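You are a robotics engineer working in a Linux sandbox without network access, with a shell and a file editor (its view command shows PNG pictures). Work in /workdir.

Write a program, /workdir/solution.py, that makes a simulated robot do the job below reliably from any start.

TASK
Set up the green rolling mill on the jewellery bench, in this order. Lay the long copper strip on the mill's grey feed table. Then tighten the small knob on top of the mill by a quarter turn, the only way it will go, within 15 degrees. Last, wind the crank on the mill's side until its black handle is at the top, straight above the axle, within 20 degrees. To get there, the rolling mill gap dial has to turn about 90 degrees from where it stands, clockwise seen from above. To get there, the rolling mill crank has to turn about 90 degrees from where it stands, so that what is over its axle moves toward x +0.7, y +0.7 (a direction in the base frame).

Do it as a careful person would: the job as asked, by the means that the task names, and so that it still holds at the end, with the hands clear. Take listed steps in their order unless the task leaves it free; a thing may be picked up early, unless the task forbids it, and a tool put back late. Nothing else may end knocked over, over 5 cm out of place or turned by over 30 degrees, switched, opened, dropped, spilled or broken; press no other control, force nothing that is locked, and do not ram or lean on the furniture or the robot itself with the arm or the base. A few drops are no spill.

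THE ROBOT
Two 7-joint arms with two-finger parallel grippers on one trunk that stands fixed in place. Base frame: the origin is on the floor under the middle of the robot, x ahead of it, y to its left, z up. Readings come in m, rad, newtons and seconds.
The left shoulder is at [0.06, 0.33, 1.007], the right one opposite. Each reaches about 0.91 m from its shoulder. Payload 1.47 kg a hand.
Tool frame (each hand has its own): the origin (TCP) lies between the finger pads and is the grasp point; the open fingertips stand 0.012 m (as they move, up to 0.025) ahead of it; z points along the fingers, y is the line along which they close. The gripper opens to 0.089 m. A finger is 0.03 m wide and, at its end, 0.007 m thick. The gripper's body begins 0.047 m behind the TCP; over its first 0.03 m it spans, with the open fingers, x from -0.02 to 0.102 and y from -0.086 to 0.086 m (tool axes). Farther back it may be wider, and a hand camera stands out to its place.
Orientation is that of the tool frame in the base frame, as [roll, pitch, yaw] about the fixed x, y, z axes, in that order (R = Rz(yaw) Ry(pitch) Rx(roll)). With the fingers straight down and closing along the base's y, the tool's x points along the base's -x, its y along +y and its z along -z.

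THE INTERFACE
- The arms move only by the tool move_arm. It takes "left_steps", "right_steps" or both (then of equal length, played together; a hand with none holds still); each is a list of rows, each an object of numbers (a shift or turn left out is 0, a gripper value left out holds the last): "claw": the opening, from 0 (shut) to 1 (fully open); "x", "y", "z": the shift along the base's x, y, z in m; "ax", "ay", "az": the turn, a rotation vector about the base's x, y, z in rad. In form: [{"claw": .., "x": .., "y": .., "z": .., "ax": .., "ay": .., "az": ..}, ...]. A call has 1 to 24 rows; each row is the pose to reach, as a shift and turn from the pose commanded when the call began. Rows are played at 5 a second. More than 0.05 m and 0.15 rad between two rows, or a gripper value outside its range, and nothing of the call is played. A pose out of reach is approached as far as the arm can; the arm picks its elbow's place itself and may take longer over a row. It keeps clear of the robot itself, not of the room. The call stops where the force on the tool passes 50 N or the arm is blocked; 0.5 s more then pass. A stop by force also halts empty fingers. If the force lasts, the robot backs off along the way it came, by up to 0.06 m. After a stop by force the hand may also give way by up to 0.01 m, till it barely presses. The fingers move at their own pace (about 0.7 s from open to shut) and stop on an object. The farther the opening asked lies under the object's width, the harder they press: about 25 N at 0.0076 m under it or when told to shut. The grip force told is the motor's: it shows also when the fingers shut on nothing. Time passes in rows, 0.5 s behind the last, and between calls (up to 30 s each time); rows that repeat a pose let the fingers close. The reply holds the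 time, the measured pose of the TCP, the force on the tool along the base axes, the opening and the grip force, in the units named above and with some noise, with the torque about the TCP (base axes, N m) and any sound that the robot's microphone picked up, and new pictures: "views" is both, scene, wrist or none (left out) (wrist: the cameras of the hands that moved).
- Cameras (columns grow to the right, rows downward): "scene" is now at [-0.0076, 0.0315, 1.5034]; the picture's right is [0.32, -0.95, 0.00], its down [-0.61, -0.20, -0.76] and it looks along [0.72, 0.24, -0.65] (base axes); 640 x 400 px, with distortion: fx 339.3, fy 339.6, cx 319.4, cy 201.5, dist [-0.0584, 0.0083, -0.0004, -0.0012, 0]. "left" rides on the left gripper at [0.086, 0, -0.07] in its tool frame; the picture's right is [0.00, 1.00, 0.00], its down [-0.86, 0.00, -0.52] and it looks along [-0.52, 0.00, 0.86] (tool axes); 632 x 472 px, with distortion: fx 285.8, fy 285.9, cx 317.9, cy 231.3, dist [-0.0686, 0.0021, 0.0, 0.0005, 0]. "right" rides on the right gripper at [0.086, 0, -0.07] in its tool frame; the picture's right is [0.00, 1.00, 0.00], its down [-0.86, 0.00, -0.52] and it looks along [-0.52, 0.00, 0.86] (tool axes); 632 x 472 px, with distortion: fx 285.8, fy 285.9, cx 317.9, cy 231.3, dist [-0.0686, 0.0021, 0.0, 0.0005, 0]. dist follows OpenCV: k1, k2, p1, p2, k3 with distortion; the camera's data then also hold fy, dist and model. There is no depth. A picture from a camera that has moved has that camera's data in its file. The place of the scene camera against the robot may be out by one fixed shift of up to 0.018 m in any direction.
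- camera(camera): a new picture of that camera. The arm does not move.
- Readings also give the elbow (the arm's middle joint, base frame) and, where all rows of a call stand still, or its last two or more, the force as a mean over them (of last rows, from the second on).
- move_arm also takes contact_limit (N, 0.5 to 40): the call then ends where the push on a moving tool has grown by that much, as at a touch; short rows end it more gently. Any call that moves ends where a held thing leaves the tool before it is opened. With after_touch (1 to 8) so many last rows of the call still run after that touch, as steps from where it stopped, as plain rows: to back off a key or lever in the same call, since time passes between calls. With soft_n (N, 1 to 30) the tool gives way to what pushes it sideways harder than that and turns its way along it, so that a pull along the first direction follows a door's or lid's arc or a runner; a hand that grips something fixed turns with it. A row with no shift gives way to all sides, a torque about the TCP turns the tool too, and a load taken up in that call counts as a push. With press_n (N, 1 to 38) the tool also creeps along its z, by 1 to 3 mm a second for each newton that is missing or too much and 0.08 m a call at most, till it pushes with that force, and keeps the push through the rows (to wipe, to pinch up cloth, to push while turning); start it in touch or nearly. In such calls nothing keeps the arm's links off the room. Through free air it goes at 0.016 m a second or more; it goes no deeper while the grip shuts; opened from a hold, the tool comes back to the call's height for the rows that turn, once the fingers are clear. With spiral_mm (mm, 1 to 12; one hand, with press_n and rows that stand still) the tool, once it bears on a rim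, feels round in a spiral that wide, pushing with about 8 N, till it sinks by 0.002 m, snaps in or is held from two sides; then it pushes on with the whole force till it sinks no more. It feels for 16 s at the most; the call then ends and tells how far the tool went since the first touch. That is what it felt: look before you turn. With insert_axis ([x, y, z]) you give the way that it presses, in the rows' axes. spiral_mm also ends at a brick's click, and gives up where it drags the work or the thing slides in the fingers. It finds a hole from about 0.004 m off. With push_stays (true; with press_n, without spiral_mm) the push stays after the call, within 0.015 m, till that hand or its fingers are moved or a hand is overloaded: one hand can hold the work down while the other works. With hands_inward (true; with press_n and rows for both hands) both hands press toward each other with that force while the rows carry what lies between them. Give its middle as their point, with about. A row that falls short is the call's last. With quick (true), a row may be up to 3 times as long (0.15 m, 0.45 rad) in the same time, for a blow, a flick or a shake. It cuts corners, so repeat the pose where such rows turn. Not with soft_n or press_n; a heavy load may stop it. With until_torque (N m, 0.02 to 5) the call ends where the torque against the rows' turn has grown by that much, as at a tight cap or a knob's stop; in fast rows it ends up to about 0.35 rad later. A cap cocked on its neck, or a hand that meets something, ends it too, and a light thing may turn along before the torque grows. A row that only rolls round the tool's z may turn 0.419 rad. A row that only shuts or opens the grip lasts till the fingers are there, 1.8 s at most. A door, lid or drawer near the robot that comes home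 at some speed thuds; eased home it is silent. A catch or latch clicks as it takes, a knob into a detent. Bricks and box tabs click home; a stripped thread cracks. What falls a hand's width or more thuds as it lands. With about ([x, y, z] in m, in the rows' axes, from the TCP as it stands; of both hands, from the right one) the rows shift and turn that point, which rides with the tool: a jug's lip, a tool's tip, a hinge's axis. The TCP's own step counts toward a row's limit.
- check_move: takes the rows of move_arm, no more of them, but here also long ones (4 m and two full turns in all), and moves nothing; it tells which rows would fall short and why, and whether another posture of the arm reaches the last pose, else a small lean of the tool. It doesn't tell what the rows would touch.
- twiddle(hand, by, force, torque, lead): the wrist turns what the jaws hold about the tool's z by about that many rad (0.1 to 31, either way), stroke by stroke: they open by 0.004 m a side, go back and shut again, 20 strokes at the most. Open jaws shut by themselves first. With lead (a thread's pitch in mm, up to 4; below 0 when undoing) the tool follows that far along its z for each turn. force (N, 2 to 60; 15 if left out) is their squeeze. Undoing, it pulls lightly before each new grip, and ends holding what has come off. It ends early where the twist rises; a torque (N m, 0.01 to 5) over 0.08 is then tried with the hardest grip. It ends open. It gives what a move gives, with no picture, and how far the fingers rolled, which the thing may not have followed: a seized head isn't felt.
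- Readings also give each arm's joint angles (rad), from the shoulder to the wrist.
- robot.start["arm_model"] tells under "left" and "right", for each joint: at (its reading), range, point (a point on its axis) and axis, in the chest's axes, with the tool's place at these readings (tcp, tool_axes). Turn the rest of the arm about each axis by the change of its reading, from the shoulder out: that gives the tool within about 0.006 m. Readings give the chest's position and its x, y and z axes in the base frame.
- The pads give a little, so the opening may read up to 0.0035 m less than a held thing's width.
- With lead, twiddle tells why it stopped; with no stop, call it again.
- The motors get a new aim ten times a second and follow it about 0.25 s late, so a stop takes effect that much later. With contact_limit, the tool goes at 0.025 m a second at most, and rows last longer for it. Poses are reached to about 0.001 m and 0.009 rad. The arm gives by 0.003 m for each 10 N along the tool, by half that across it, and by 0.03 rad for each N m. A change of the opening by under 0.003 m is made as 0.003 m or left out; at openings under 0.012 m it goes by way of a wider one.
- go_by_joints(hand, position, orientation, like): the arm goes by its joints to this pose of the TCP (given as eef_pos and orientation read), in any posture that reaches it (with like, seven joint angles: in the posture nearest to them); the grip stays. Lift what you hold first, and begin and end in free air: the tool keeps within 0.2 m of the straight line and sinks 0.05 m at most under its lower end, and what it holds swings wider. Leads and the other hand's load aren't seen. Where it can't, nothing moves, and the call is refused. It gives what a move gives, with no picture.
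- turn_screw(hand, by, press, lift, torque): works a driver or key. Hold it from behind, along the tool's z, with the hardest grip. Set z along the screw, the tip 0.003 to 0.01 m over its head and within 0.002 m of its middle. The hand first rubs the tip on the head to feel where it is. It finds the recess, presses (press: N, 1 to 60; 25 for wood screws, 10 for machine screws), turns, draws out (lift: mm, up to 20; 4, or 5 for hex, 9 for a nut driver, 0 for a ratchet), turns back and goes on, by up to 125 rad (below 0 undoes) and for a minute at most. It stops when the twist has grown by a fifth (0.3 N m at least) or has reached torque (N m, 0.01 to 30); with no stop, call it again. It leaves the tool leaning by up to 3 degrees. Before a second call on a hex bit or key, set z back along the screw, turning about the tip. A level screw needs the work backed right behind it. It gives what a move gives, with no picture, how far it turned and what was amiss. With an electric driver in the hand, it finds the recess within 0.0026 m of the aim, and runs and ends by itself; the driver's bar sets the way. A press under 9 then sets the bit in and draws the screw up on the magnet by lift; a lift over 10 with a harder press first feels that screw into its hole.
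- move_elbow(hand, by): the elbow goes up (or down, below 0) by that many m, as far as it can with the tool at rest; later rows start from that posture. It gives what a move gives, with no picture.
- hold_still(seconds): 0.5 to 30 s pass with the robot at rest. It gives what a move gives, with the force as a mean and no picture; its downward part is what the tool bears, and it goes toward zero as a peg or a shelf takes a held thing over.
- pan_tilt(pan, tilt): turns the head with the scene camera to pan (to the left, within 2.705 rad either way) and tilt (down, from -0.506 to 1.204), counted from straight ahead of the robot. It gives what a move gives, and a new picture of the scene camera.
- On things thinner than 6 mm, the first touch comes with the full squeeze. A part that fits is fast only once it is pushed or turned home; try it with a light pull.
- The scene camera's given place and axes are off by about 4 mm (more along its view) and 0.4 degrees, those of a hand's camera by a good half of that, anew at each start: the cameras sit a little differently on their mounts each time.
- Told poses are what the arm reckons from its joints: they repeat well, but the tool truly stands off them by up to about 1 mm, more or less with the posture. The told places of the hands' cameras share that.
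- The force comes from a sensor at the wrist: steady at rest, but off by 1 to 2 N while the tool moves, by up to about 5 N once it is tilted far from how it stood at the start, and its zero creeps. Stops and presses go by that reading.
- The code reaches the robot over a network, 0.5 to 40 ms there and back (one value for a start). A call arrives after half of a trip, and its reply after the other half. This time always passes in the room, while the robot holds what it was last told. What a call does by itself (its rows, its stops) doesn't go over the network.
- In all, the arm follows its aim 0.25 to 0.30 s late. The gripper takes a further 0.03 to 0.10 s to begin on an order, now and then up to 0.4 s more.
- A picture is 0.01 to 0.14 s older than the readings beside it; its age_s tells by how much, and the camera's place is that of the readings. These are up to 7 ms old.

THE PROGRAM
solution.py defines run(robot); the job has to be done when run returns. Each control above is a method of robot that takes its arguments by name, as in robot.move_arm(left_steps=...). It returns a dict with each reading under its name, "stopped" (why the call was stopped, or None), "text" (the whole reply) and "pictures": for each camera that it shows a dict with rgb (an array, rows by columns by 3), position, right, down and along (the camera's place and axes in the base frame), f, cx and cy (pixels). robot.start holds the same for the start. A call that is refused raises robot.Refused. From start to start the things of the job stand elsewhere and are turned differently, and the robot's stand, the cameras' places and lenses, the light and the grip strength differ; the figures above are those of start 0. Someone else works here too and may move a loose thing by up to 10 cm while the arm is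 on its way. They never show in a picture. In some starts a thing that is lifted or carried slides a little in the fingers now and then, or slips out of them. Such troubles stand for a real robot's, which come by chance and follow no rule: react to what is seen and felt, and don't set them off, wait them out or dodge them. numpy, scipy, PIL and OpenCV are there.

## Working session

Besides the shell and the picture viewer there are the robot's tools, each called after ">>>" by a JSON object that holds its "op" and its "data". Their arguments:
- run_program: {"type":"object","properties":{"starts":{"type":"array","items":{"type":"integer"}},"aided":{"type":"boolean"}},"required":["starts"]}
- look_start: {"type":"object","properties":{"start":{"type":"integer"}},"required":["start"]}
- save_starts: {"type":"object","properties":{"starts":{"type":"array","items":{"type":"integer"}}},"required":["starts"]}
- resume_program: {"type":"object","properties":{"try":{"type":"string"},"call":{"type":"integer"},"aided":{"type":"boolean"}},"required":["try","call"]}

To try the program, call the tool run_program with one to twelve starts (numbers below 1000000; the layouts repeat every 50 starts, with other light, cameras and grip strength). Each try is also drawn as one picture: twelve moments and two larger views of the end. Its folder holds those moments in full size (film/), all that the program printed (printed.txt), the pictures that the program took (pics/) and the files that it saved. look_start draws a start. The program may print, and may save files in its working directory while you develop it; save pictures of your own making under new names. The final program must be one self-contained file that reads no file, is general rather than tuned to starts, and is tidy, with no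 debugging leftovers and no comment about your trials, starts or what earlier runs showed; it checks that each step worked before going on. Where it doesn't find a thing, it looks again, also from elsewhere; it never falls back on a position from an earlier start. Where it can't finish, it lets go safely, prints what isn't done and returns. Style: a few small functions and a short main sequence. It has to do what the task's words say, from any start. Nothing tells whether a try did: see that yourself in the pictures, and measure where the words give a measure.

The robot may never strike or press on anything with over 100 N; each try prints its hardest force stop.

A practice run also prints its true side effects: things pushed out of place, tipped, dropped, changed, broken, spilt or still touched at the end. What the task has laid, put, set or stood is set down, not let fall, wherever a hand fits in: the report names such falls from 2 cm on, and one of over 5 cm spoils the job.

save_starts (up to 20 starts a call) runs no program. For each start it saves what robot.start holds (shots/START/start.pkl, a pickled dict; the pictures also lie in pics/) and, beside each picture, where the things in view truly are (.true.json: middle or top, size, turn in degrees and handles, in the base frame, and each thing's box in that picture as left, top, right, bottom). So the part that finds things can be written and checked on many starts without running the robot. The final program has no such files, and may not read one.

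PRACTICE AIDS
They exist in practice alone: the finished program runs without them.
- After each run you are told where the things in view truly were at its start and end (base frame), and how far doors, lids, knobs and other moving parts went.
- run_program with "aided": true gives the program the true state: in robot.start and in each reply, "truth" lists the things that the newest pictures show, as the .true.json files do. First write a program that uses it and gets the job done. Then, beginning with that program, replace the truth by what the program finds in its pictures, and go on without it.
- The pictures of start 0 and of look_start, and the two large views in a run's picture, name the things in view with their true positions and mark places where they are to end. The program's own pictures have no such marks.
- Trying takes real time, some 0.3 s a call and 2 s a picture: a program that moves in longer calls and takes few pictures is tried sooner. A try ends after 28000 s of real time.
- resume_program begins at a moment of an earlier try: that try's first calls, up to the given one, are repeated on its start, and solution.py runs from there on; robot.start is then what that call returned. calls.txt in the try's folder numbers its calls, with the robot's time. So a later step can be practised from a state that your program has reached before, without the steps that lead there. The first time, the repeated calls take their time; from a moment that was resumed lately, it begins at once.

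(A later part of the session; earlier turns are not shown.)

```bash
cd /workdir && for s in 5 0 14; do grep -v -E ' (plan|carry|touch|dial) ' runs/015_start$s/log.txt | cut -c1-150; echo; done
```

```text
10 17.0 mill [0.7283 0.2747 0.86  ] 44.62 [-2.8  1.   2.5]
13 19.4 survey (550 20 80) sc 0.98/0.98 -0.141 TRUE (551 18 79) h 1 tilt 0
15 23.7 hover (550 17 78) sc 0.88/0.88 TRUE (551 18 79) h 1 tilt 0
17 25.8 hover (550 17 78) sc 0.88/0.88 TRUE (551 18 79) h 1 tilt 0
22 37.1 slid left tip [350.6, -83.7, -1.9] F [-0.2, 2.1, 4.7] w 0.0536 q [-0.18, -0.17, -0.17, 2.48, -0.05, 0.81, -0.84]
25 39.2 hover (357 -58 26) sc 0.88/0.88 TRUE (357 -58 27) h 1 tilt 0
27 40.4 hover (357 -57 26) sc 0.78/0.78 TRUE (357 -58 27) h 1 tilt 0
32 47.4 slid left tip [324.9, -83.2, -1.3] F [0.1, 2.7, 6.2] w 0.0536 q [-0.12, -0.12, -0.17, 2.44, -0.04, 0.82, -1.17]
35 49.3 hover (325 -79 -2) sc 0.84/0.84 TRUE (326 -79 -3) h 1 tilt 0
37 50.6 hover (325 -79 -2) sc 0.80/0.80 TRUE (326 -79 -3) h 1 tilt 0
42 56.9 slid left tip [324.2, -111.4, 0.7] F [1.6, 1.2, 4.8] w 0.0 q [-0.12, -0.21, -0.15, 2.52, -0.04, 0.83, -1.05]
45 59.0 hover (324 -122 -2) sc 0.62/0.86 TRUE (326 -122 -3) h 1 tilt 0
47 60.3 hover (325 -122 -2) sc 0.62/0.86 TRUE (326 -122 -3) h 1 tilt 0
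52 66.0 slid left tip [324.9, -111.1, 0.6] F [1.0, 1.6, 4.5] w 0.0 q [-0.11, -0.21, -0.16, 2.51, -0.04, 0.83, -1.05]
55 68.8 hover (324 -128 0) sc 0.55/0.86 TRUE (326 -127 -2) h 1 tilt 0
57 70.1 hover (324 -128 0) sc 0.56/0.87 TRUE (326 -127 -2) h 1 tilt 0
63 83.1 edge right tip [336.4, -154.0, 2.8] F [0.1, -1.1, 0.5] w 0.0268 q [0.55, 1.12, 0.63, 1.35, 1.85, 0.74, 2.0] [ 327.8 -141.7    2.8]
65 83.8 watch (358 -62 -2) sc 0.82/0.82 TRUE (357 -62 -3) h 1 tilt 0
71 94.8 survey (356 -62 -2) sc 0.74/0.74 -0.1408 TRUE (357 -62 -3) h 1 tilt 0
73 97.9 hover (357 -63 -2) sc 0.83/0.83 TRUE (357 -62 -3) h 1 tilt 0
75 99.3 hover (357 -63 -2) sc 0.83/0.83 TRUE (357 -62 -3) h 1 tilt 0
80 106.1 slid left tip [325.0, -83.4, -1.7] F [0.2, 2.7, 6.3] w 0.054 q [-0.24, -0.12, -0.06, 2.44, -0.01, 0.82, -1.06]
83 108.2 hover (326 -81 0) sc 0.84/0.84 TRUE (326 -81 0) h 1 tilt 0
85 109.5 hover (326 -81 0) sc 0.82/0.82 TRUE (326 -81 0) h 1 tilt 0
90 116.0 slid left tip [326.3, -111.1, 0.7] F [0.4, 2.0, 5.8] w 0.0 q [-0.21, -0.21, -0.06, 2.52, -0.02, 0.83, -1.04]
93 118.1 hover (325 -122 0) sc 0.63/0.88 TRUE (326 -122 0) h 1 tilt 0
95 119.4 hover (325 -122 0) sc 0.63/0.88 TRUE (326 -122 0) h 1 tilt 0
100 125.1 slid left tip [324.7, -110.9, 0.6] F [1.0, 1.6, 4.6] w 0.0 q [-0.19, -0.21, -0.07, 2.52, -0.02, 0.83, -1.05]
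103 127.4 hover (324 -129 0) sc 0.56/0.88 TRUE (325 -128 0) h 1 tilt 0
105 128.7 hover (324 -128 0) sc 0.56/0.87 TRUE (325 -128 0) h 1 tilt 0
111 141.4 edge right tip [335.9, -154.1, 1.8] F [0.1, -1.3, 1.0] w 0.0268 q [0.56, 1.11, 0.61, 1.35, 1.85, 0.75, 2.02] [ 327.4 -141.8    1.8]
113 142.2 watch (326 -128 0) sc 0.56/0.86 TRUE (325 -128 0) h 1 tilt 0
114 143.8 grip right tip [335.1, -156.2, 1.0] F [0.8, 0.1, 0.7] w 0.0012 q [0.56, 1.11, 0.61, 1.36, 1.85, 0.75, 2.01]
117 145.7 held None right tip [335.9, -127.6, 40.1] F [1.2, 0.4, -0.2] w 0.0012 q [0.6, 1.11, 0.6, 1.24, 1.78, 0.72, 2.15] TRUE (326 -99 0) h 40 tilt 
124 153.2 edge right tip [10.1, -131.8, 87.7] F [1.0, 0.4, 0.5] w 0.0012 q [0.18, 1.05, 0.43, 1.16, 1.4, 1.18, 2.53] [   1.5 -119.5   87.7]
126 154.9 down right tip [11.6, -133.8, 85.6] F [1.1, 0.7, 0.8] w 0.0012 q [0.18, 1.04, 0.43, 1.18, 1.4, 1.18, 2.52]
133 166.4 table (1 -107 0) sc 0.54/0.83 TRUE (2 -105 0) h 86 tilt 0
138 172.5 slid left tip [-1.2, -69.6, 87.5] F [-1.7, -0.7, 4.6] w 0.0 q [0.59, 0.37, -0.34, 1.67, -0.34, 0.92, -0.33]
141 174.9 table (-1 -70 0) sc 0.76/0.76 TRUE (-1 -69 0) h 86 tilt 0
144 180.2 ridge 2.0 8.7182
147 183.7 dialgrip left tip [0.0, 0.4, 192.9] F [-0.8, 0.7, 2.8] w 0.0072 q [0.39, 0.66, -0.44, 0.91, 0.06, 1.45, 0.85]
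154 194.3 ridge -90.0 9.221
158 196.6 crank -91.0 0.9153
162 203.8 crankgrip left tip [-164.5, -30.8, 48.5] F [2.0, 0.4, 3.4] w 0.0228 q [0.57, 0.78, -0.33, 1.36, -0.72, 0.5, 0.04]
164 206.3 wind left tip [-165.6, -34.8, 55.7] F [-3.2, -2.5, -4.7] w 0.0244 q [0.56, 0.77, -0.3, 1.34, -0.69, 0.54, -0.01]
165 207.5 wind left tip [-167.8, -32.5, 74.1] F [-8.3, -5.4, -2.3] w 0.0252 q [0.55, 0.74, -0.28, 1.33, -0.68, 0.55, -0.04]
166 208.9 wind left tip [-166.1, -17.3, 81.8] F [-4.0, -6.0, -1.3] w 0.0244 q [0.52, 0.76, -0.28, 1.3, -0.67, 0.55, -0.06]
167 209.8 wind left tip [-165.5, -9.8, 89.0] F [-3.7, -5.4, -1.0] w 0.0244 q [0.5, 0.76, -0.27, 1.27, -0.65, 0.57, -0.09]
168 210.9 wind left tip [-165.3, 1.2, 93.2] F [-4.3, -4.6, -0.9] w 0.024 q [0.48, 0.78, -0.25, 1.23, -0.63, 0.58, -0.14]
169 211.9 wind left tip [-164.9, 13.0, 94.3] F [-4.7, -4.1, -1.4] w 0.0244 q [0.45, 0.8, -0.24, 1.19, -0.61, 0.59, -0.16]
176 220.8 crank -1.0 0.9472
177 224.1 DONE

10 15.6 mill [0.6228 0.24   0.86  ] 44.95 [-1.7 -1.2  5.5]
13 17.9 survey (468 -103 -86) sc 0.71/0.71 -0.1396 TRUE (469 -105 -86) h 1 tilt 0
15 21.1 hover (469 -104 -86) sc 0.85/0.85 TRUE (469 -105 -86) h 1 tilt 0
17 22.2 hover (469 -104 -86) sc 0.85/0.84 TRUE (469 -105 -86) h 1 tilt 0
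22 31.8 slid left tip [355.1, -83.7, -1.5] F [-1.8, 1.0, 5.6] w 0.0536 q [-0.85, -0.65, 0.48, 2.81, 0.35, 0.96, 1.29]
25 37.6 hover (363 -95 -30) sc 0.83/0.83 TRUE (364 -96 -29) h 1 tilt 0
27 38.8 hover (364 -96 -30) sc 0.84/0.84 TRUE (364 -96 -29) h 1 tilt 0
32 48.9 slid left tip [340.3, -84.6, -1.1] F [-2.0, -0.5, 7.1] w 0.0536 q [-0.93, -0.68, 0.61, 2.79, 0.44, 0.98, 1.57]
35 55.1 hover (340 -86 -6) sc 0.86/0.86 TRUE (341 -86 -5) h 1 tilt 0
37 56.5 hover (340 -87 -6) sc 0.86/0.86 TRUE (341 -86 -5) h 1 tilt 0
42 62.7 slid left tip [338.1, -109.8, 1.1] F [1.2, 0.6, 3.9] w 0.0 q [-0.17, -0.69, -0.12, 2.88, -0.09, 0.95, -1.1]
45 64.5 hover (339 -120 -6) sc 0.65/0.89 TRUE (339 -119 -5) h 1 tilt 0
47 65.8 hover (339 -120 -6) sc 0.65/0.89 TRUE (339 -119 -5) h 1 tilt 0
52 71.5 slid left tip [336.5, -110.8, 1.0] F [0.8, 1.2, 4.4] w 0.0 q [-0.16, -0.69, -0.12, 2.87, -0.1, 0.96, -1.09]
55 73.4 hover (338 -126 -6) sc 0.59/0.90 TRUE (338 -125 -5) h 1 tilt 0
57 74.6 hover (338 -125 -6) sc 0.59/0.88 TRUE (338 -125 -5) h 1 tilt 0
62 80.1 slid left tip [335.4, -110.3, 1.0] F [0.6, 1.6, 5.0] w 0.0 q [-0.14, -0.68, -0.14, 2.87, -0.1, 0.95, -1.08]
65 82.0 hover (337 -127 -4) sc 0.57/0.88 TRUE (338 -127 -5) h 1 tilt 0
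67 83.2 hover (337 -127 -4) sc 0.57/0.88 TRUE (338 -127 -5) h 1 tilt 0
73 95.8 edge right tip [350.6, -152.9, 1.5] F [-0.7, -0.8, 0.4] w 0.0269 q [0.59, 0.91, 0.61, 1.74, 2.2, 0.84, 1.71] [ 342.  -140.6    1.5]
75 96.6 watch (339 -127 -4) sc 0.55/0.86 TRUE (338 -127 -5) h 1 tilt 0
76 98.1 grip right tip [350.4, -154.4, 1.3] F [-0.2, -0.1, 0.3] w 0.0012 q [0.59, 0.91, 0.61, 1.75, 2.2, 0.84, 1.7]
79 100.1 held (340 -99 -6) sc 0.54/0.62 right tip [350.7, -126.9, 40.3] F [-0.3, 0.2, 0.9] w 0.0012 q [0.6, 0.88, 0.62, 1.66, 2.15, 0.78, 1.81] TRUE (
86 107.6 edge right tip [10.8, -132.5, 87.6] F [-0.5, -0.9, 0.7] w 0.0012 q [0.1, 0.69, 0.41, 1.76, 1.59, 1.22, 2.26] [   2.3 -120.2   87.6]
88 109.3 down right tip [11.6, -133.8, 85.6] F [-0.1, 0.4, 1.1] w 0.0012 q [0.1, 0.7, 0.41, 1.76, 1.59, 1.22, 2.26]
95 120.8 table (-2 -108 -4) sc 0.50/0.79 TRUE (-1 -107 -5) h 86 tilt 0
100 126.8 slid left tip [-0.8, -68.5, 87.7] F [-2.0, -1.1, 7.1] w 0.0 q [0.1, 0.09, 0.34, 2.01, -0.56, 0.96, -0.04]
103 128.8 table (-1 -71 -4) sc 0.72/0.72 TRUE (-1 -71 -5) h 86 tilt 0
106 133.3 ridge 0.0 9.9599
109 136.8 dialgrip left tip [0.3, -0.1, 192.6] F [-0.5, 1.2, 0.3] w 0.0068 q [0.04, 0.19, 0.24, 1.54, -0.28, 1.29, 1.12]
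116 146.6 ridge -92.0 7.55
120 148.5 crank -90.0 0.9303
124 155.7 crankgrip left tip [-164.9, -32.0, 49.2] F [0.1, -0.2, 0.4] w 0.0228 q [0.16, 0.53, 0.41, 1.69, -1.31, 0.82, 0.45]
126 157.9 wind left tip [-164.5, -32.9, 58.3] F [-3.8, 0.0, -5.2] w 0.0245 q [0.15, 0.51, 0.42, 1.7, -1.29, 0.82, 0.43]
127 159.0 wind left tip [-166.3, -30.8, 72.8] F [-7.7, -1.8, -3.1] w 0.0248 q [0.14, 0.5, 0.43, 1.67, -1.25, 0.84, 0.39]
128 160.2 wind left tip [-167.7, -22.2, 83.4] F [-5.4, -5.7, -1.5] w 0.0248 q [0.13, 0.5, 0.43, 1.66, -1.25, 0.83, 0.37]
129 161.3 wind left tip [-164.8, -8.3, 88.5] F [-4.4, -5.5, -1.3] w 0.0248 q [0.12, 0.5, 0.42, 1.64, -1.23, 0.83, 0.34]
130 162.2 wind left tip [-164.9, 2.3, 93.3] F [-4.7, -3.8, -1.1] w 0.0245 q [0.1, 0.5, 0.42, 1.62, -1.22, 0.82, 0.3]
131 163.2 wind left tip [-165.0, 12.9, 94.4] F [-4.2, -4.0, -0.4] w 0.0245 q [0.09, 0.51, 0.41, 1.61, -1.23, 0.8, 0.3]
138 172.8 crank -1.0 0.9508
139 176.3 DONE

10 15.2 mill [ 0.5603 -0.2702  0.86  ] -0.06 [ 1.  -2.4 -5.7]
14 23.6 survey (564 -47 -2) sc 0.79/0.78 -0.1395 TRUE (562 -48 -2) h 1 tilt 0
16 27.1 hover (565 -47 -2) sc 0.82/0.82 TRUE (562 -48 -2) h 1 tilt 0
18 28.4 hover (565 -47 -2) sc 0.83/0.83 TRUE (562 -48 -2) h 1 tilt 0
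23 38.3 slid left tip [325.1, -83.8, -1.4] F [0.4, 2.9, 7.6] w 0.0536 q [0.44, 0.19, 0.16, 2.06, -0.04, 0.89, -0.95]
26 40.3 hover (334 -76 2) sc 0.89/0.89 TRUE (332 -77 2) h 1 tilt 0
28 41.5 hover (334 -76 2) sc 0.86/0.86 TRUE (332 -77 2) h 1 tilt 0
33 47.9 slid left tip [334.8, -109.9, 1.0] F [1.9, 0.0, 4.9] w 0.0 q [0.43, 0.11, 0.17, 2.16, -0.03, 0.87, -0.92]
36 49.9 hover (334 -121 2) sc 0.64/0.89 TRUE (331 -121 3) h 1 tilt 0
38 51.2 hover (334 -120 2) sc 0.65/0.89 TRUE (331 -121 3) h 1 tilt 0
43 56.7 slid left tip [334.3, -109.3, 1.2] F [2.1, 0.2, 4.2] w 0.0 q [0.42, 0.11, 0.18, 2.15, -0.03, 0.88, -0.91]
46 58.6 hover (333 -129 4) sc 0.56/0.91 TRUE (331 -129 3) h 1 tilt 0
48 59.9 hover (333 -129 4) sc 0.56/0.90 TRUE (331 -129 3) h 1 tilt 0
54 72.5 edge right tip [342.4, -153.1, 1.1] F [0.9, -1.5, -0.9] w 0.0268 q [1.06, 0.34, -0.27, 2.7, 2.99, 1.46, 1.67] [ 333.8 -140.8    1.3]
56 73.3 watch (334 -132 4) sc 0.49/0.84 TRUE (331 -129 3) h 1 tilt 0
57 74.9 grip right tip [342.6, -155.1, 1.9] F [2.0, -0.4, -0.4] w 0.0012 q [1.07, 0.33, -0.27, 2.7, 3.0, 1.46, 1.67]
60 76.9 held None right tip [343.0, -125.6, 40.6] F [1.5, -0.7, -0.8] w 0.0012 q [1.03, 0.21, -0.3, 2.65, 2.91, 1.3, 1.7] TRUE (331 -100 3) h 40 tilt 
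67 84.3 edge right tip [11.7, -132.6, 88.2] F [-0.1, -1.7, -0.3] w 0.0012 q [0.4, -0.18, -1.01, 2.84, 1.52, 1.42, 1.98] [   3.1 -120.3   88.2]
69 86.1 down right tip [11.9, -134.3, 85.7] F [1.3, -1.4, 0.4] w 0.0012 q [0.4, -0.17, -1.02, 2.84, 1.52, 1.44, 1.97]
77 102.7 table (0 -109 2) sc 0.55/0.88 TRUE (0 -108 3) h 86 tilt 0
82 109.2 slid right tip [0.7, -66.4, 87.6] F [-0.7, -0.3, 4.1] w 0.0 q [0.1, -0.42, 0.06, 2.61, -0.09, 0.5, 1.8]
85 111.2 table (0 -68 4) sc 0.80/0.80 TRUE (0 -68 3) h 86 tilt 0
88 115.7 ridge 0.0 11.4539
91 119.3 dialgrip right tip [-0.0, -0.3, 193.4] F [0.7, 0.1, 0.2] w 0.0068 q [0.45, -0.15, -0.29, 1.96, -0.09, 1.07, 0.18]
98 129.4 ridge -92.0 9.0059
102 131.4 crank -88.0 0.9593
106 138.6 crankgrip right tip [-161.3, -32.7, 49.5] F [-1.9, 0.0, 0.4] w 0.0224 q [0.5, -0.28, -0.78, 2.8, 0.01, -0.22, 1.25]
108 140.9 wind right tip [-161.1, -33.1, 57.6] F [-8.2, 0.3, -4.6] w 0.0252 q [0.39, -0.29, -0.66, 2.8, 0.03, -0.18, 1.25]
109 142.7 wind right tip [-161.0, -25.5, 73.9] F [-11.0, 1.3, -2.1] w 0.0252 q [0.31, -0.3, -0.56, 2.76, 0.04, -0.13, 1.27]
110 143.6 wind right tip [-161.1, -16.5, 83.0] F [-6.9, -0.5, -1.4] w 0.0244 q [0.34, -0.3, -0.58, 2.74, 0.04, -0.12, 1.26]
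111 144.6 wind right tip [-160.5, -8.7, 88.0] F [-5.4, 0.3, -2.0] w 0.0244 q [0.37, -0.29, -0.6, 2.7, 0.04, -0.08, 1.26]
112 145.5 wind right tip [-160.6, 1.9, 92.9] F [-5.7, -0.4, -1.4] w 0.0244 q [0.38, -0.26, -0.6, 2.66, 0.05, -0.08, 1.27]
113 146.5 wind right tip [-160.6, 13.7, 94.2] F [-4.9, 0.7, -1.5] w 0.0244 q [0.4, -0.22, -0.61, 2.62, 0.06, -0.07, 1.27]
120 156.3 crank 0.0 0.9537
121 158.7 DONE
```

```bash
cd /workdir && cat base.py
```

```text
"""Sets up the rolling mill: strip onto the feed table, gap dial a quarter turn, crank to the top.

Places are given as (u, w, h) from the bench top under the dial: u to the left along the bench,
w away from the robot, h upward. Headings count from +w toward +u.
"""
import cv2
import numpy as np
from scipy.optimize import least_squares
from scipy.spatial import cKDTree
from scipy.spatial.transform import Rotation

UP = np.array([0.0, 0.0, 1.0])
QUARTER = np.pi / 2
CAMERA = np.array([0.086, 0.0, -0.07])
SIGHT = np.array([-0.34, 0.0, 0.94])
TIP = np.array([0.0, 0.0, 0.0245])
CORNER = np.array([-0.015, 0.0, 0.0245])

BENCH_TOP = 0.86
PLATE_TOP = 0.180
TABLE_TOP, TABLE_FRONT = 0.085, -0.120
RIDGE_TOP, RIDGE_GRIP = 0.200, 0.1925
AXLE_HEIGHT, CRANK_RADIUS, HANDLE_U = 0.062, 0.045, -0.160
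STRIP_LENGTH, STRIP_WIDTH, STRIP_THICKNESS = 0.080, 0.016, 0.001
SPREAD, INSIDE, STRIP_HOME = 0.6, 0.011, -0.068
PICK_HEADING, LEVEL_POSTURE = np.radians(55), [0.3, 0.7, 0.5, 2.0, 2.2, 1.0, 1.7]
PALEST_WOOD = np.array([0.12, 0.3, 0.0])
SCREWS = np.array([[1, 1], [1, -1], [-1, -1], [-1, 1]]) * [0.051, 0.018]


class Failure(Exception):
    """A step cannot be done."""


def turn(axis, angle):
    return Rotation.from_rotvec(np.asarray(axis) * angle).as_matrix()


def wrap(angle, period=2 * np.pi):
    return (angle + period / 2) % period - period / 2


class Mill:
    """The frame of the mill and its bench."""

    def __init__(self, x, y, yaw):
        self.origin, self.yaw = np.array([x, y, BENCH_TOP]), yaw
        self.w = np.array([np.cos(yaw), np.sin(yaw), 0.0])
        self.u = np.cross(UP, self.w)

    def at(self, u, w, h):
        return self.origin + np.stack(np.broadcast_arrays(u, w, h), -1) @ [self.u, self.w, UP]

    def local(self, point):
        return np.array([self.u, self.w, UP]) @ (point - self.origin)

    def downward(self, heading, lean=0.0):
        """Fingers down and leaning away from the robot, the camera on the side of the heading."""
        return turn(self.u, -lean) @ turn(UP, self.yaw + heading) @ np.diag([1.0, -1.0, -1.0])


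class View:
    """A picture that is read at points in space, in logarithmic colours."""

    def __init__(self, picture, shift=0.0):
        self.logs = np.log(picture["rgb"].astype(np.float32) + 8)
        self.position = np.array(picture["position"]) + shift
        self.axes = np.array([picture["right"], picture["down"], picture["along"]])
        self.lens = picture

    def colours(self, points):
        x, y, z = np.moveaxis((points - self.position) @ self.axes.T, -1, 0)
        x, y = x / np.maximum(z, 1e-6), y / np.maximum(z, 1e-6)
        k1, k2, p1, p2, k3 = self.lens["dist"]
        r2 = np.where(x * x + y * y < 3, x * x + y * y, np.nan)
        radial = 1 + r2 * (k1 + r2 * (k2 + r2 * k3))
        column = (x * radial + 2 * p1 * x * y + p2 * (r2 + 2 * x * x)) * self.lens["f"] + self.lens["cx"]
        row = (y * radial + 2 * p2 * x * y + p1 * (r2 + 2 * y * y)) * self.lens["fy"] + self.lens["cy"]
        column, row = (np.nan_to_num(m, nan=-9).astype(np.float32) for m in (column, row))
        return np.moveaxis(cv2.remap(self.logs, column, row, cv2.INTER_LINEAR, borderValue=(np.nan,) * 3), -1, 0)


class Arm:
    """One arm with its gripper and camera."""

    def __init__(self, robot, side):
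        self.robot, self.side, self.state = robot, side, robot.start
        self.sign = 1 if side == "left" else -1
        self.shoulder = np.array([0.06, 0.33 * self.sign, 1.007])
        self.camera_shift = np.zeros(3)

    @property
    def position(self):
        return np.array(self.state[self.side + "_eef_pos"])

    @property
    def rotation(self):
        return Rotation.from_euler("xyz", self.state[self.side + "_orientation"]).as_matrix()

    @property
    def tip(self):
        return self.position + self.rotation @ TIP

    @property
    def opening(self):
        return self.state[self.side + "_gripper_width"]

    def play(self, rows, **options):
        self.state = self.robot.move_arm(**{self.side + "_steps": rows}, **options)
        return self.state["stopped"] or ""

    def grip(self, claw):
        self.play([{"claw": claw}])

    def move(self, point, rotation=None, part=TIP, claw=None, step=0.04, **options):
        """Takes a part of the hand straight to a point. Tells whether it ended at a touch."""
        rotation = self.rotation if rotation is None else rotation
        goal = point - rotation @ part
        for _ in range(5):
            shift = goal - self.position
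            spin = Rotation.from_matrix(rotation @ self.rotation.T).as_rotvec()
            count = int(max(np.linalg.norm(shift) / step, np.linalg.norm(spin) / 0.13)) + 1
            rows = [dict(zip(("x", "y", "z", "ax", "ay", "az"), (np.r_[shift, spin] * i / count).tolist()))
                    for i in range(1, min(count, 24) + 1)]
            if claw is not None:
                rows[0]["claw"] = claw
            stopped = self.play(rows, **options)
            if "as much as was asked" in stopped:
                return True
            if stopped and "left the tool" not in stopped:
                raise Failure(stopped)
            if not stopped and count <= 24:
                break
        if np.linalg.norm(goal - self.position) > 0.012:
            raise Failure(f"the {self.side} hand falls short of its aim")
        return False

    def swing(self, point, rotation, part=TIP, like=None):
        """Goes by the joints, by default into a posture with the elbow up and the wrist untwisted."""
        goal = point - rotation @ part
        if like is None:
            bearing = np.arctan2(*(goal - self.shoulder)[1::-1])
            twist = wrap(np.arctan2(rotation[1, 0], rotation[0, 0]) - bearing)
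            like = [-self.sign * bearing, 0, 0, 1.8, 0, 1.3, self.sign * twist]
        self.state = self.robot.go_by_joints(
            hand=self.side, position=goal.tolist(), like=[float(q) for q in like],
            orientation=Rotation.from_matrix(rotation).as_euler("xyz").tolist())
        if self.state["stopped"]:
            raise Failure(self.state["stopped"])

    def park(self):
        self.swing(self.shoulder + [0.17, 0.22 * self.sign, 0.22], np.diag([1.0, -1.0, -1.0]))

    def face(self, point, rotation, distance):
        """Opens the hand, points its camera at a point from that far away, and looks."""
        self.move(point, rotation, CAMERA + distance * SIGHT, claw=1.0)
        return self.look()

    def look(self):
        picture = self.robot.camera(camera=self.side)["pictures"][self.side]
        return View(picture, self.rotation @ self.camera_shift)


def grid(u_range, w_range, pitch):
    return np.meshgrid(np.arange(*u_range, pitch), np.arange(*w_range, pitch), indexing="ij")


def blur(image, sigma):
    return cv2.GaussianBlur(np.nan_to_num(image).astype(np.float32), (0, 0), sigma)


def total(image, kernel):
    return cv2.filter2D(image.astype(np.float32), -1, kernel, borderType=cv2.BORDER_CONSTANT)


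def spot_mill(view):
    """The rough place of the largest green thing at the mill's height, or None."""
    x, y = grid((0.3, 1.0), (-0.7, 0.7), 0.004)
    red, green, blue = view.colours(np.stack([x, y, 0 * x + BENCH_TOP + 0.7 * PLATE_TOP], -1))
    mask = (red - green < np.nanmedian(red - green) - 0.4) & (green - blue > 0.22)
    mask = cv2.morphologyEx(mask.astype(np.uint8), cv2.MORPH_CLOSE, np.ones((7, 7), np.uint8))
    count, labels, stats, _ = cv2.connectedComponentsWithStats(mask)
    if count < 2 or stats[1:, cv2.CC_STAT_AREA].max() * 0.004 ** 2 < 0.008:
        return None
    blob = labels == 1 + stats[1:, cv2.CC_STAT_AREA].argmax()
    return np.array([x[blob].mean(), y[blob].mean()])


def swivel(points, heading):
    """Points (u, w) turned by a heading."""
    return points @ [[np.cos(heading), -np.sin(heading)], [np.sin(heading), np.cos(heading)]]


def see_screws(view, mill):
    """Where the four screws of the top plate appear in the base frame, or None."""
    u, w = grid((-0.16, 0.16), (-0.16, 0.16), 0.001)
    red, green, _ = view.colours(mill.at(u, w, PLATE_TOP))
    disc = cv2.getStructuringElement(cv2.MORPH_ELLIPSE, (13, 13))
    holes = cv2.morphologyEx(blur(np.maximum(green - red, 0), 0.7), cv2.MORPH_BLACKHAT, disc)
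    heat, best, spots = blur(holes, 2.5), 0.05, None
    for heading in np.radians(np.arange(-80, 80, 2)):
        offsets = np.rint(swivel(SCREWS, heading) / 0.001).astype(int)
        score = np.min([np.roll(heat, -offset, (0, 1)) for offset in offsets], 0)
        if score.max() > best:
            best, spots = score.max(), np.unravel_index(score.argmax(), score.shape) + offsets
    if spots is None or spots.min() < 7 or spots.max() > len(u) - 8:
        return None
    windows = [np.s_[i - 7:i + 8, j - 7:j + 8] for i, j in spots]
    return np.array([mill.at(np.average(u[k], weights=holes[k] ** 2), np.average(w[k], weights=holes[k] ** 2), PLATE_TOP)
                     for k in windows])


def fit_mill(guess, sightings):
    """The mill's frame and the offset of the hand camera on its mount that explain the sightings."""
    def errors(values):
        model = Mill(*values[:3]).at(*SCREWS.T, PLATE_TOP)
        misses = [values[3:] * 0.1]
        for rotation, camera, screws in sightings:
            rays, eye = screws - camera, camera + rotation @ values[3:]
            misses.append((eye + rays * (model[:, 2:] - eye[2]) / rays[:, 2:] - model).ravel())
        return np.concatenate(misses)

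    fit = least_squares(errors, np.r_[guess.origin[:2], guess.yaw, 0, 0, 0])
    if np.abs(fit.fun).max() > 0.003:
        raise Failure("the pictures of the mill do not agree")
    return Mill(*fit.x[:3]), fit.x[3:]


def tints(view, mill, points):
    """How much redder, yellower and brighter than the bench's wood these points look."""
    def split(red, green, blue):
        return np.array([red - green, green - blue, green])

    wood = split(*view.colours(mill.at(*grid((-0.4, 0.8), (-0.12, 0.04), 0.008), 0)))
    wood = np.nanmedian(wood[:, wood[2] > np.nanpercentile(wood[2], 90) - 0.8], 1)
    return split(*view.colours(points)) - np.maximum(wood, PALEST_WOOD)[:, None, None]


def see_edge(view, mill, u_middle):
    """The w of the bench's front edge: the first strong line along the bench, or None."""
    u, w = grid((u_middle - 0.15, u_middle + 0.15), (-0.3, -0.05), 0.0005)
    colours = view.colours(mill.at(u, w, 0))
    steps = np.median(np.nan_to_num(np.linalg.norm(colours[..., 8:] - colours[..., :-8], axis=0)), 0)
    if steps.max() < 0.25:
        return None
    line = np.flatnonzero(steps >= 0.25)[-1] - np.arange(16)
    return np.average(w[0, line + 4], weights=steps[line] ** 4)


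def see_strip(view, mill, u_range, w_range, height):
    """The strip's middle (u, w) and heading, judged by its part within these ranges, or None."""
    pitch = 0.001
    u, w = grid(u_range, w_range, pitch)
    redder, yellower, brighter = tints(view, mill, mill.at(u, w, height + STRIP_THICKNESS))
    copper = np.clip(np.minimum(redder - 0.2, yellower) / 0.1, -1, 1)
    hidden = (brighter < -1.0) & (copper < 0)
    votes = np.nan_to_num(np.where(hidden, 0, copper))
    around = np.stack(grid((-0.046, 0.0465), (-0.046, 0.0465), pitch), -1)
    best, found = 0.3 * STRIP_LENGTH * STRIP_WIDTH / pitch ** 2, None
    for heading in np.radians(np.arange(-90, 90, 2)):
        outside = (np.abs(swivel(around, -heading)) - [STRIP_WIDTH / 2, STRIP_LENGTH / 2]).max(-1) / pitch
        body, rim = np.interp(outside, [-1, 1], [1, 0]), np.interp(outside, [1, 2, 5, 6], [0, 1, 1, 0])
        score = total(votes, body) - total(np.maximum(votes, 0), rim)
        if score.max() > best:
            best, cell = score.max(), score.argmax()
            found, visible = np.array([u.flat[cell], w.flat[cell], heading]), total(votes != 0, body).flat[cell]
    global SC;SC=best/1280,votes,found is not None and best/visible #D
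    return found if found is not None and best > 0.6 * visible else None


def see_clutter(view, mill, edge, strip):
    """Places (u, w) on the bench that are out of sight or hold something other than the strip."""
    u, w = grid((0.0, 0.8), (edge + 0.006, 0.2), 0.002)
    redder, yellower, brighter = tints(view, mill, mill.at(u, w, 0))
    bare = (np.hypot(blur(redder, 1), blur(yellower, 1)) < 0.45) & (brighter > -1.0)
    places = np.stack([u, w], -1)[~bare]
    return places[(np.abs(swivel(places - strip[:2], -strip[2])) > [0.015, 0.048]).any(1)]


def see_ridge(view, mill):
    """The heading of the ridge on the dial."""
    across, along = grid((-0.007, 0.007), (-0.013, 0.013), 0.0004)
    headings = np.radians(np.arange(-90, 90, 2))
    contrast = []
    for heading in headings:
        u, w = np.moveaxis(swivel(np.stack([across, along], -1), heading), -1, 0)
        contrast.append(np.abs(np.diff(view.colours(mill.at(u, w, RIDGE_TOP))[1].mean(1))).sum())
    global SC;SC=np.max(contrast)/np.median(contrast) #D
    return headings[np.argmax(contrast)]


def handle_at(mill, angle, u=HANDLE_U):
    """A point on the crank handle's axis; the angle counts from the top, away from the robot."""
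    return mill.at(u, CRANK_RADIUS * np.sin(angle), AXLE_HEIGHT + CRANK_RADIUS * np.cos(angle))


def see_crank(views, mill):
    """The crank's angle at which its handle looks black in all the views, or None."""
    angles = np.radians(np.arange(-130, 131))
    body = np.stack(np.meshgrid([-0.012, 0, 0.012], *[np.linspace(-0.008, 0.008, 5)] * 2), -1).reshape(-1, 3)
    points = handle_at(mill, angles)[:, None] + mill.at(*body.T) - mill.origin
    black = np.mean([np.nan_to_num(np.clip(-tints(view, mill, points)[2], 0, 1)).mean(1) for view in views], 0)
    global SC;SC=black #D
    return angles[black.argmax()] if black.max() > 0.6 else None
```

```bash
cd /workdir && cat steps.py && cat dbg.py && ls runs | tail -8
```

```text
def find_mill(robot, left, right):
    """The mill's frame and the arm next to it, whose camera is calibrated on the way."""
    for pan in (0.0, 0.5, -0.5):
        place = spot_mill(View(robot.pan_tilt(pan=pan, tilt=0.7)["pictures"]["scene"]))
        if place is not None:
            break
    else:
        raise Failure("the mill is not in sight")
    arm = left if place[1] > 0 else right
    mill, sightings = Mill(*place, np.arctan2(place[1], place[0])), []
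    arm.swing(mill.at(0, -0.05, 0.37), mill.downward(0, 0.35), CAMERA)
    for heading, distance in ((0, 0.2), (0, 0.17), (-QUARTER, 0.17), (-0.8, 0.24), (0.5, 0.18), (-0.4, 0.16)):
        view = arm.face(mill.at(0, 0, PLATE_TOP), mill.downward(heading, 0.35), distance)
        screws = see_screws(view, mill)
        if screws is not None:
            sightings.append((arm.rotation, view.position, screws))
            mill, shift = fit_mill(mill, sightings)
        if len(sightings) == 3:
            arm.camera_shift = shift
            dbg('mill', mill, shift) #D
            return mill, arm
    raise Failure("the mill's top plate is not seen clearly")


def survey(arm, mill):
    """Looks along the bench for the strip, the front edge and the other things lying there."""
    for u, w in ((0.24, -0.10), (0.16, -0.12), (0.42, -0.08), (0.30, -0.13)):
        arm.swing(mill.at(u, w, 0.33), mill.downward(-QUARTER), CAMERA)
        arm.grip(1.0)
        view = arm.look()
        edge = see_edge(view, mill, u + 0.15)
        strip = None if edge is None else see_strip(view, mill, (0.05, 0.8), (edge + 0.002, 0.2), 0)
        dbg('survey', strip, edge) #D
        if strip is not None:
            return strip, edge, see_clutter(view, mill, edge, strip)
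    raise Failure("the strip is not in sight")


def same_place(one, other, within):
    return np.linalg.norm(one[:2] - other[:2]) < within and abs(wrap(one[2] - other[2], np.pi)) < within / 0.04


def look_closely(arm, mill, strip, edge):
    """Follows the strip with the camera until it is seen lying still. None if it is lost."""
    for looks in range(10):
        u, w, _ = strip
        view = arm.face(mill.at(u, w, 0), mill.downward(-QUARTER), 0.19)
        seen = see_strip(view, mill, (u - 0.12, u + 0.12), (max(edge + 0.002, w - 0.14), w + 0.14), 0)
        dbg('hover', seen) #D
        if seen is None or looks and same_place(seen, strip, 0.003):
            return seen
        strip = seen
    return None


def drag(arm, start, rotation, claw, shift, spin=0.0):
    """Presses the fingertips on the strip at a point, slides and spins it, and lifts off."""
    arm.move(start + 0.05 * UP, rotation, claw=claw)
    arm.move(start + 0.009 * UP)
    if not arm.move(start - 0.008 * UP, contact_limit=2):
        raise Failure("the fingers find nothing to press on")
    dbg('touch', arm) #D
    press = {"press_n": 7 if claw else 5, "insert_axis": [0, 0, -1]}
    arm.play([{}] * 3, **press)
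    arm.move(arm.tip + shift, turn(UP, spin) @ rotation, step=0.012, **press)
    dbg('slid', arm) #D
    arm.move(arm.tip + 0.045 * UP)


def free_spot(strip, w, clutter):
    """The place at this w, as near to the mill as can be, where the strip can be slid and turned."""
    distance = cKDTree(clutter).query
    ends = np.concatenate([swivel(np.array([[0, -0.033], [0, 0.033]]), strip[2] * k) for k in (0, 0.5, 1)])

    def cost(u):
        way = np.linspace(strip[:2], (u, w), 15)[:, None] + ends
        return np.maximum(0.028 - distance(way)[0], 0).sum() + 0.05 * u

    return np.array([min(np.arange(0.2, 0.6, 0.005), key=cost), w])


def slide_to_edge(arm, mill):
    """Slides the strip until it points at the robot with one end out over the bench's edge."""
    strip = None
    for _ in range(16):
        if strip is None:
            strip, edge, clutter = survey(arm, mill)
        strip = look_closely(arm, mill, strip, edge)
        if strip is None:
            arm.move(arm.tip + 0.12 * UP)
            continue
        u, w, along = strip
        spot, inside = free_spot(strip, edge + 0.055, clutter), w - edge
        heading = wrap(along - QUARTER + 0.43, np.pi) - 0.43
        dbg('plan', spot, inside) #D
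        if abs(along) > (0.13 if inside > 0.045 else 0.22) or abs(u - spot[0]) > 0.025 or inside > 0.075:
            spin = np.clip(-1.25 * along, -1.1, min(1.1, 1.48 - heading))
            drag(arm, mill.at(u, w, STRIP_THICKNESS), mill.downward(heading), SPREAD,
                 mill.at(*spot, 0) - mill.at(u, w, 0), spin)
            strip = np.r_[spot, along + 0.7 * spin]
        elif inside > INSIDE + 0.003:
            hold = strip[:2] + swivel(np.array([0, 0.017]), along)
            drag(arm, mill.at(*hold, STRIP_THICKNESS), mill.downward(heading), 0.0, (INSIDE - inside) * mill.w)
            strip = np.array([u, edge + INSIDE, along])
        else:
            return strip, edge
    raise Failure("the strip does not slide to the bench's edge")


def touch_edge(arm, mill, edge_point):
    """Feels for an edge with the fingers' corner and stands off it a little."""
    if not arm.move(edge_point + 0.01 * mill.w, part=CORNER, contact_limit=2.5):
        raise Failure("the fingers do not find the edge")
    dbg('edge', arm, mill.local(arm.position + arm.rotation @ CORNER)) #D
    arm.move(arm.tip - 0.002 * mill.w)


def pick_up(left, right, mill, strip, edge):
    """Pinches the strip's overhanging end while the left camera watches. Tells whether it is held."""
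    def watch(height):
        return see_strip(left.look(), mill, (u - 0.1, u + 0.1), (edge + 0.002, edge + 0.12), height)

    u = strip[0] + (edge - 0.015 - strip[1]) * np.tan(strip[2]) + 0.003
    level = turn(UP, mill.yaw + PICK_HEADING) @ [[0, 0, 1], [1, 0, 0], [0, 1, 0]]
    left.move(left.tip + 0.1 * UP, claw=1.0)
    left.move(mill.at(u + 0.15, -0.06, 0.33), mill.downward(0, 0.26), CAMERA)
    right.swing(mill.at(u - 0.1, edge - 0.06, 0.14), level, CORNER, LEVEL_POSTURE)
    right.move(mill.at(u - 0.06, edge - 0.04, 0.0015), level, CORNER, claw=0.3)
    right.move(mill.at(u, edge - 0.012, 0.0015), level, CORNER)
    touch_edge(right, mill, mill.at(u, edge, 0.0015))
    seen = watch(0)
    dbg('watch', seen) #D
    if seen is not None and same_place(seen, strip, 0.008):
        right.grip(0.0)
        dbg('grip', right) #D
        right.move(right.tip + 0.015 * UP, step=0.01)
        right.move(mill.at(u, edge + 0.025, 0.04), level, CORNER, step=0.02)
        dbg('held', watch(0.04), right) #D
        if right.opening > 0.0005:
            return True
    right.move(mill.at(u - 0.05, edge - 0.06, right.tip[2] - BENCH_TOP), part=CORNER)
    withdraw(right, mill)
    return False


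def withdraw(arm, mill):
    arm.move(arm.tip + 0.16 * UP)
    arm.park()


def set_down(arm, mill):
    """Carries the held strip to the feed table and lets go of it there, its end still overhanging."""
    for u, w, height in ((0.15, -0.115, 0.04), (0.10, -0.13, TABLE_TOP + 0.013), (0.003, -0.13, TABLE_TOP + 0.013)):
        arm.move(mill.at(u, w, height), part=CORNER, step=0.025)
        dbg('carry', arm) #D
    arm.robot.camera(camera='scene');arm.look() #D
    arm.move(mill.at(0.003, TABLE_FRONT - 0.01, TABLE_TOP + 0.003), part=CORNER)
    touch_edge(arm, mill, mill.at(0.003, TABLE_FRONT, TABLE_TOP + 0.003))
    arm.move(arm.tip - 0.006 * UP, contact_limit=1.5)
    dbg('down', arm) #D
    arm.grip(0.25)
    arm.move(arm.tip - 0.06 * mill.w, step=0.02)
    withdraw(arm, mill)


def strip_on_table(arm, mill):
    """The strip's place on the feed table, or None."""
    for heading, lean in ((-QUARTER, 0.4), (-0.5, 0.6)):
        view = arm.face(mill.at(0, -0.08, TABLE_TOP), mill.downward(heading, lean), 0.22)
        strip = see_strip(view, mill, (-0.05, 0.05), (TABLE_FRONT + 0.002, -0.01), TABLE_TOP)
        dbg('table', strip) #D
        if strip is not None:
            return strip
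    return None


def push_home(arm, mill):
    """Slides the strip wholly onto the feed table. Tells whether it lies there."""
    arm.swing(mill.at(0, -0.14, 0.25), mill.downward(-QUARTER, 0.4))
    for _ in range(4):
        strip = strip_on_table(arm, mill)
        if strip is None:
            return False
        u, w, along = strip
        if w > TABLE_FRONT + STRIP_LENGTH / 2 + 0.002 and abs(u) < 0.015:
            return True
        hold = strip[:2] + swivel(np.array([0, max(TABLE_FRONT + 0.012 - w, -0.03)]), along)
        start = mill.at(*hold, TABLE_TOP + STRIP_THICKNESS + 0.003)
        drag(arm, start, mill.downward(-QUARTER, 0.45), 0.0, mill.at(0, STRIP_HOME, 0) - mill.at(u, w, 0))
    raise Failure("the strip does not slide onto the feed table")


def lay_strip(left, right, near, mill):
    if near is right:
        right.park()
    for _ in range(4):
        if pick_up(left, right, mill, *slide_to_edge(left, mill)):
            set_down(right, mill)
            if near is right:
                left.park()
            if push_home(near, mill):
                return
            near.park()
    raise Failure("the strip could not be brought to the feed table")


def turn_dial(arm, mill):
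    """Turns the dial a quarter turn clockwise by its ridge."""
    def ridge():
        return see_ridge(arm.face(mill.at(0, 0, RIDGE_TOP), mill.downward(0, 0.35), 0.16), mill)

    arm.move(mill.at(0, -0.12, 0.26))
    point, heading = mill.at(0, 0, RIDGE_GRIP), ridge()
    goal = heading - QUARTER
    for _ in range(3):
        dbg('ridge', np.degrees(heading), SC) #D
        rotation = turn(UP, heading) @ mill.downward(0, 0.26)
        arm.move(point, rotation, TIP + [0, 0, 0.035], claw=0.4)
        arm.move(point, step=0.01)
        arm.grip(0.0)
        dbg('dialgrip', arm) #D
        if arm.opening > 0.004:
            for angle in np.linspace(0, goal - heading, 4)[1:]:
                arm.move(point, turn(UP, angle) @ rotation)
                dbg('dial', arm) #D
        arm.grip(0.4)
        arm.move(point, part=TIP + [0, 0, 0.05])
        heading = goal + wrap(ridge() - goal - QUARTER / 2, np.pi) + QUARTER / 2
        dbg('ridge', np.degrees(heading), SC) #D
        if abs(heading - goal) < np.radians(7):
            return
    raise Failure("the dial does not follow the hand")


def crank_angle(arm, mill):
    """Looks at the crank from two sides."""
    for u, height in ((0.0, 0.35), (-0.08, 0.33)):
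        views = []
        for w, lean in ((-0.01, 0.35), (-0.12, 0.6)):
            arm.move(mill.at(u, w, height), mill.downward(0, lean), CAMERA, claw=1.0)
            views.append(arm.look())
        angle = see_crank(views, mill)
        dbg('crank', angle and np.degrees(angle), SC.max()) #D
        if angle is not None:
            return angle
    raise Failure("the crank's handle is not in sight")


def wind_crank(arm, mill):
    """Leads the handle to the top between loosely closed fingers."""
    slant = 0.45 * (mill.local(arm.shoulder)[0] - HANDLE_U)
    rotation = turn(mill.u, -QUARTER / 2) @ turn(mill.w, -slant) @ mill.downward(-QUARTER)
    fork, above = np.array([0, 0, 0.006]), mill.at(-0.13, -0.08, 0.24)
    angle = crank_angle(arm, mill)
    for _ in range(3):
        arm.move(above, rotation, fork, claw=0.55)
        arm.move(handle_at(mill, angle), part=fork + [0, 0, 0.06])
        arm.move(handle_at(mill, angle), part=fork, step=0.015)
        arm.grip(0.0)
        dbg('crankgrip', arm) #D
        if arm.opening > 0.015:
            arm.grip(0.26)
            for between in np.linspace(angle, 0, 7)[1:]:
                arm.move(handle_at(mill, between), rotation, fork, step=0.006)
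                dbg('wind', arm) #D
        arm.grip(0.55)
        arm.move(arm.position - 0.08 * rotation[:, 2], part=np.zeros(3))
        arm.move(above, part=fork)
        angle = crank_angle(arm, mill)
        if abs(angle) < np.radians(10):
            return
    raise Failure("the crank does not stay at the top")


def run(robot):
    dbg('init', robot) #D
    left, right = Arm(robot, "left"), Arm(robot, "right")
    try:
        for arm in sorted((left, right), key=lambda arm: -arm.sign * arm.position[1]):
            arm.park()
        mill, near = find_mill(robot, left, right)
        lay_strip(left, right, near, mill)
        turn_dial(near, mill)
        wind_crank(near, mill)
        near.park()
        dbg('DONE') #D
    except (Failure, robot.Refused) as trouble:
        import traceback;traceback.print_exc() #D
        print("Not done:", trouble)


G={}
def dbg(tag,*a):
    if tag=='init':
        G['f']=open('log.txt','w',buffering=1);r=a[0];G['n']=0;G['last']=r.start;G['T']={t['name']:t for t in r.start.get('truth',[])}
        class Wrap:
            pass
        for name in ('move_arm','camera','go_by_joints','pan_tilt','hold_still'):
            def mk(f,name):
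                def g(**k):
                    x=f(**k);G['n']+=1;G['last']=x if 'time' in x else G['last']
                    for t in x.get('truth',[]):G['T'][t['name']]=t
                    if x['stopped'] and 'as much as' not in x['stopped']:print('   STOP',x['time'],x['stopped'][:150],file=G['f'])
                    for w in ('thud','click','sound','heard'):
                        if w in x['text']:i=x['text'].index(w);print('   SOUND',x['text'][max(0,i-60):i+80].replace('\n',' '),file=G['f']);break
                    return x
                return g
            setattr(r,name,mk(getattr(r,name),name))
        return
    o=[]
    for x in a:
        if isinstance(x,Mill):
            G['m']=x;o.append(f'{x.origin.round(4)} {np.degrees(x.yaw):.2f}')
        elif isinstance(x,Arm):
            o.append(f"{x.side} tip {(G['m'].local(x.tip)*1000).round(1).tolist()} F {x.state[x.side+'_wrist_force']} w {x.opening} q {np.round(x.state[x.side+'_joint angles'],2).tolist()}")
        elif isinstance(x,np.ndarray) and len(x)==3 and tag not in('mill','edge'):
            o.append(f'({x[0]*1000:.0f} {x[1]*1000:.0f} {np.degrees(x[2]):.0f}) sc {SC[0]:.2f}/{SC[2]:.2f}')
        elif isinstance(x,np.ndarray):o.append(str((x*1000).round(1)))
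        else:o.append(str(None if x is None else round(float(x),4)))
    if tag in('survey','hover','watch','held','table') and 'copper strip' in G['T']:
        t=G['T']['copper strip'];c=G['m'].local(np.array(t['centre']))*1000
        o.append(f"TRUE ({c[0]:.0f} {c[1]:.0f} {np.degrees(wrap(np.radians(t['yaw']+90)-G['m'].yaw,np.pi)):.0f}) h {c[2]:.0f} tilt {t['tilt']}")
    print(G['n'],G['last']['time'],tag,*o,file=G['f'])
    if tag=='DONE':print('DONE')
012_start7
013_start3
013_start5
014_start3
014_start5
015_start0
015_start14
015_start5
```

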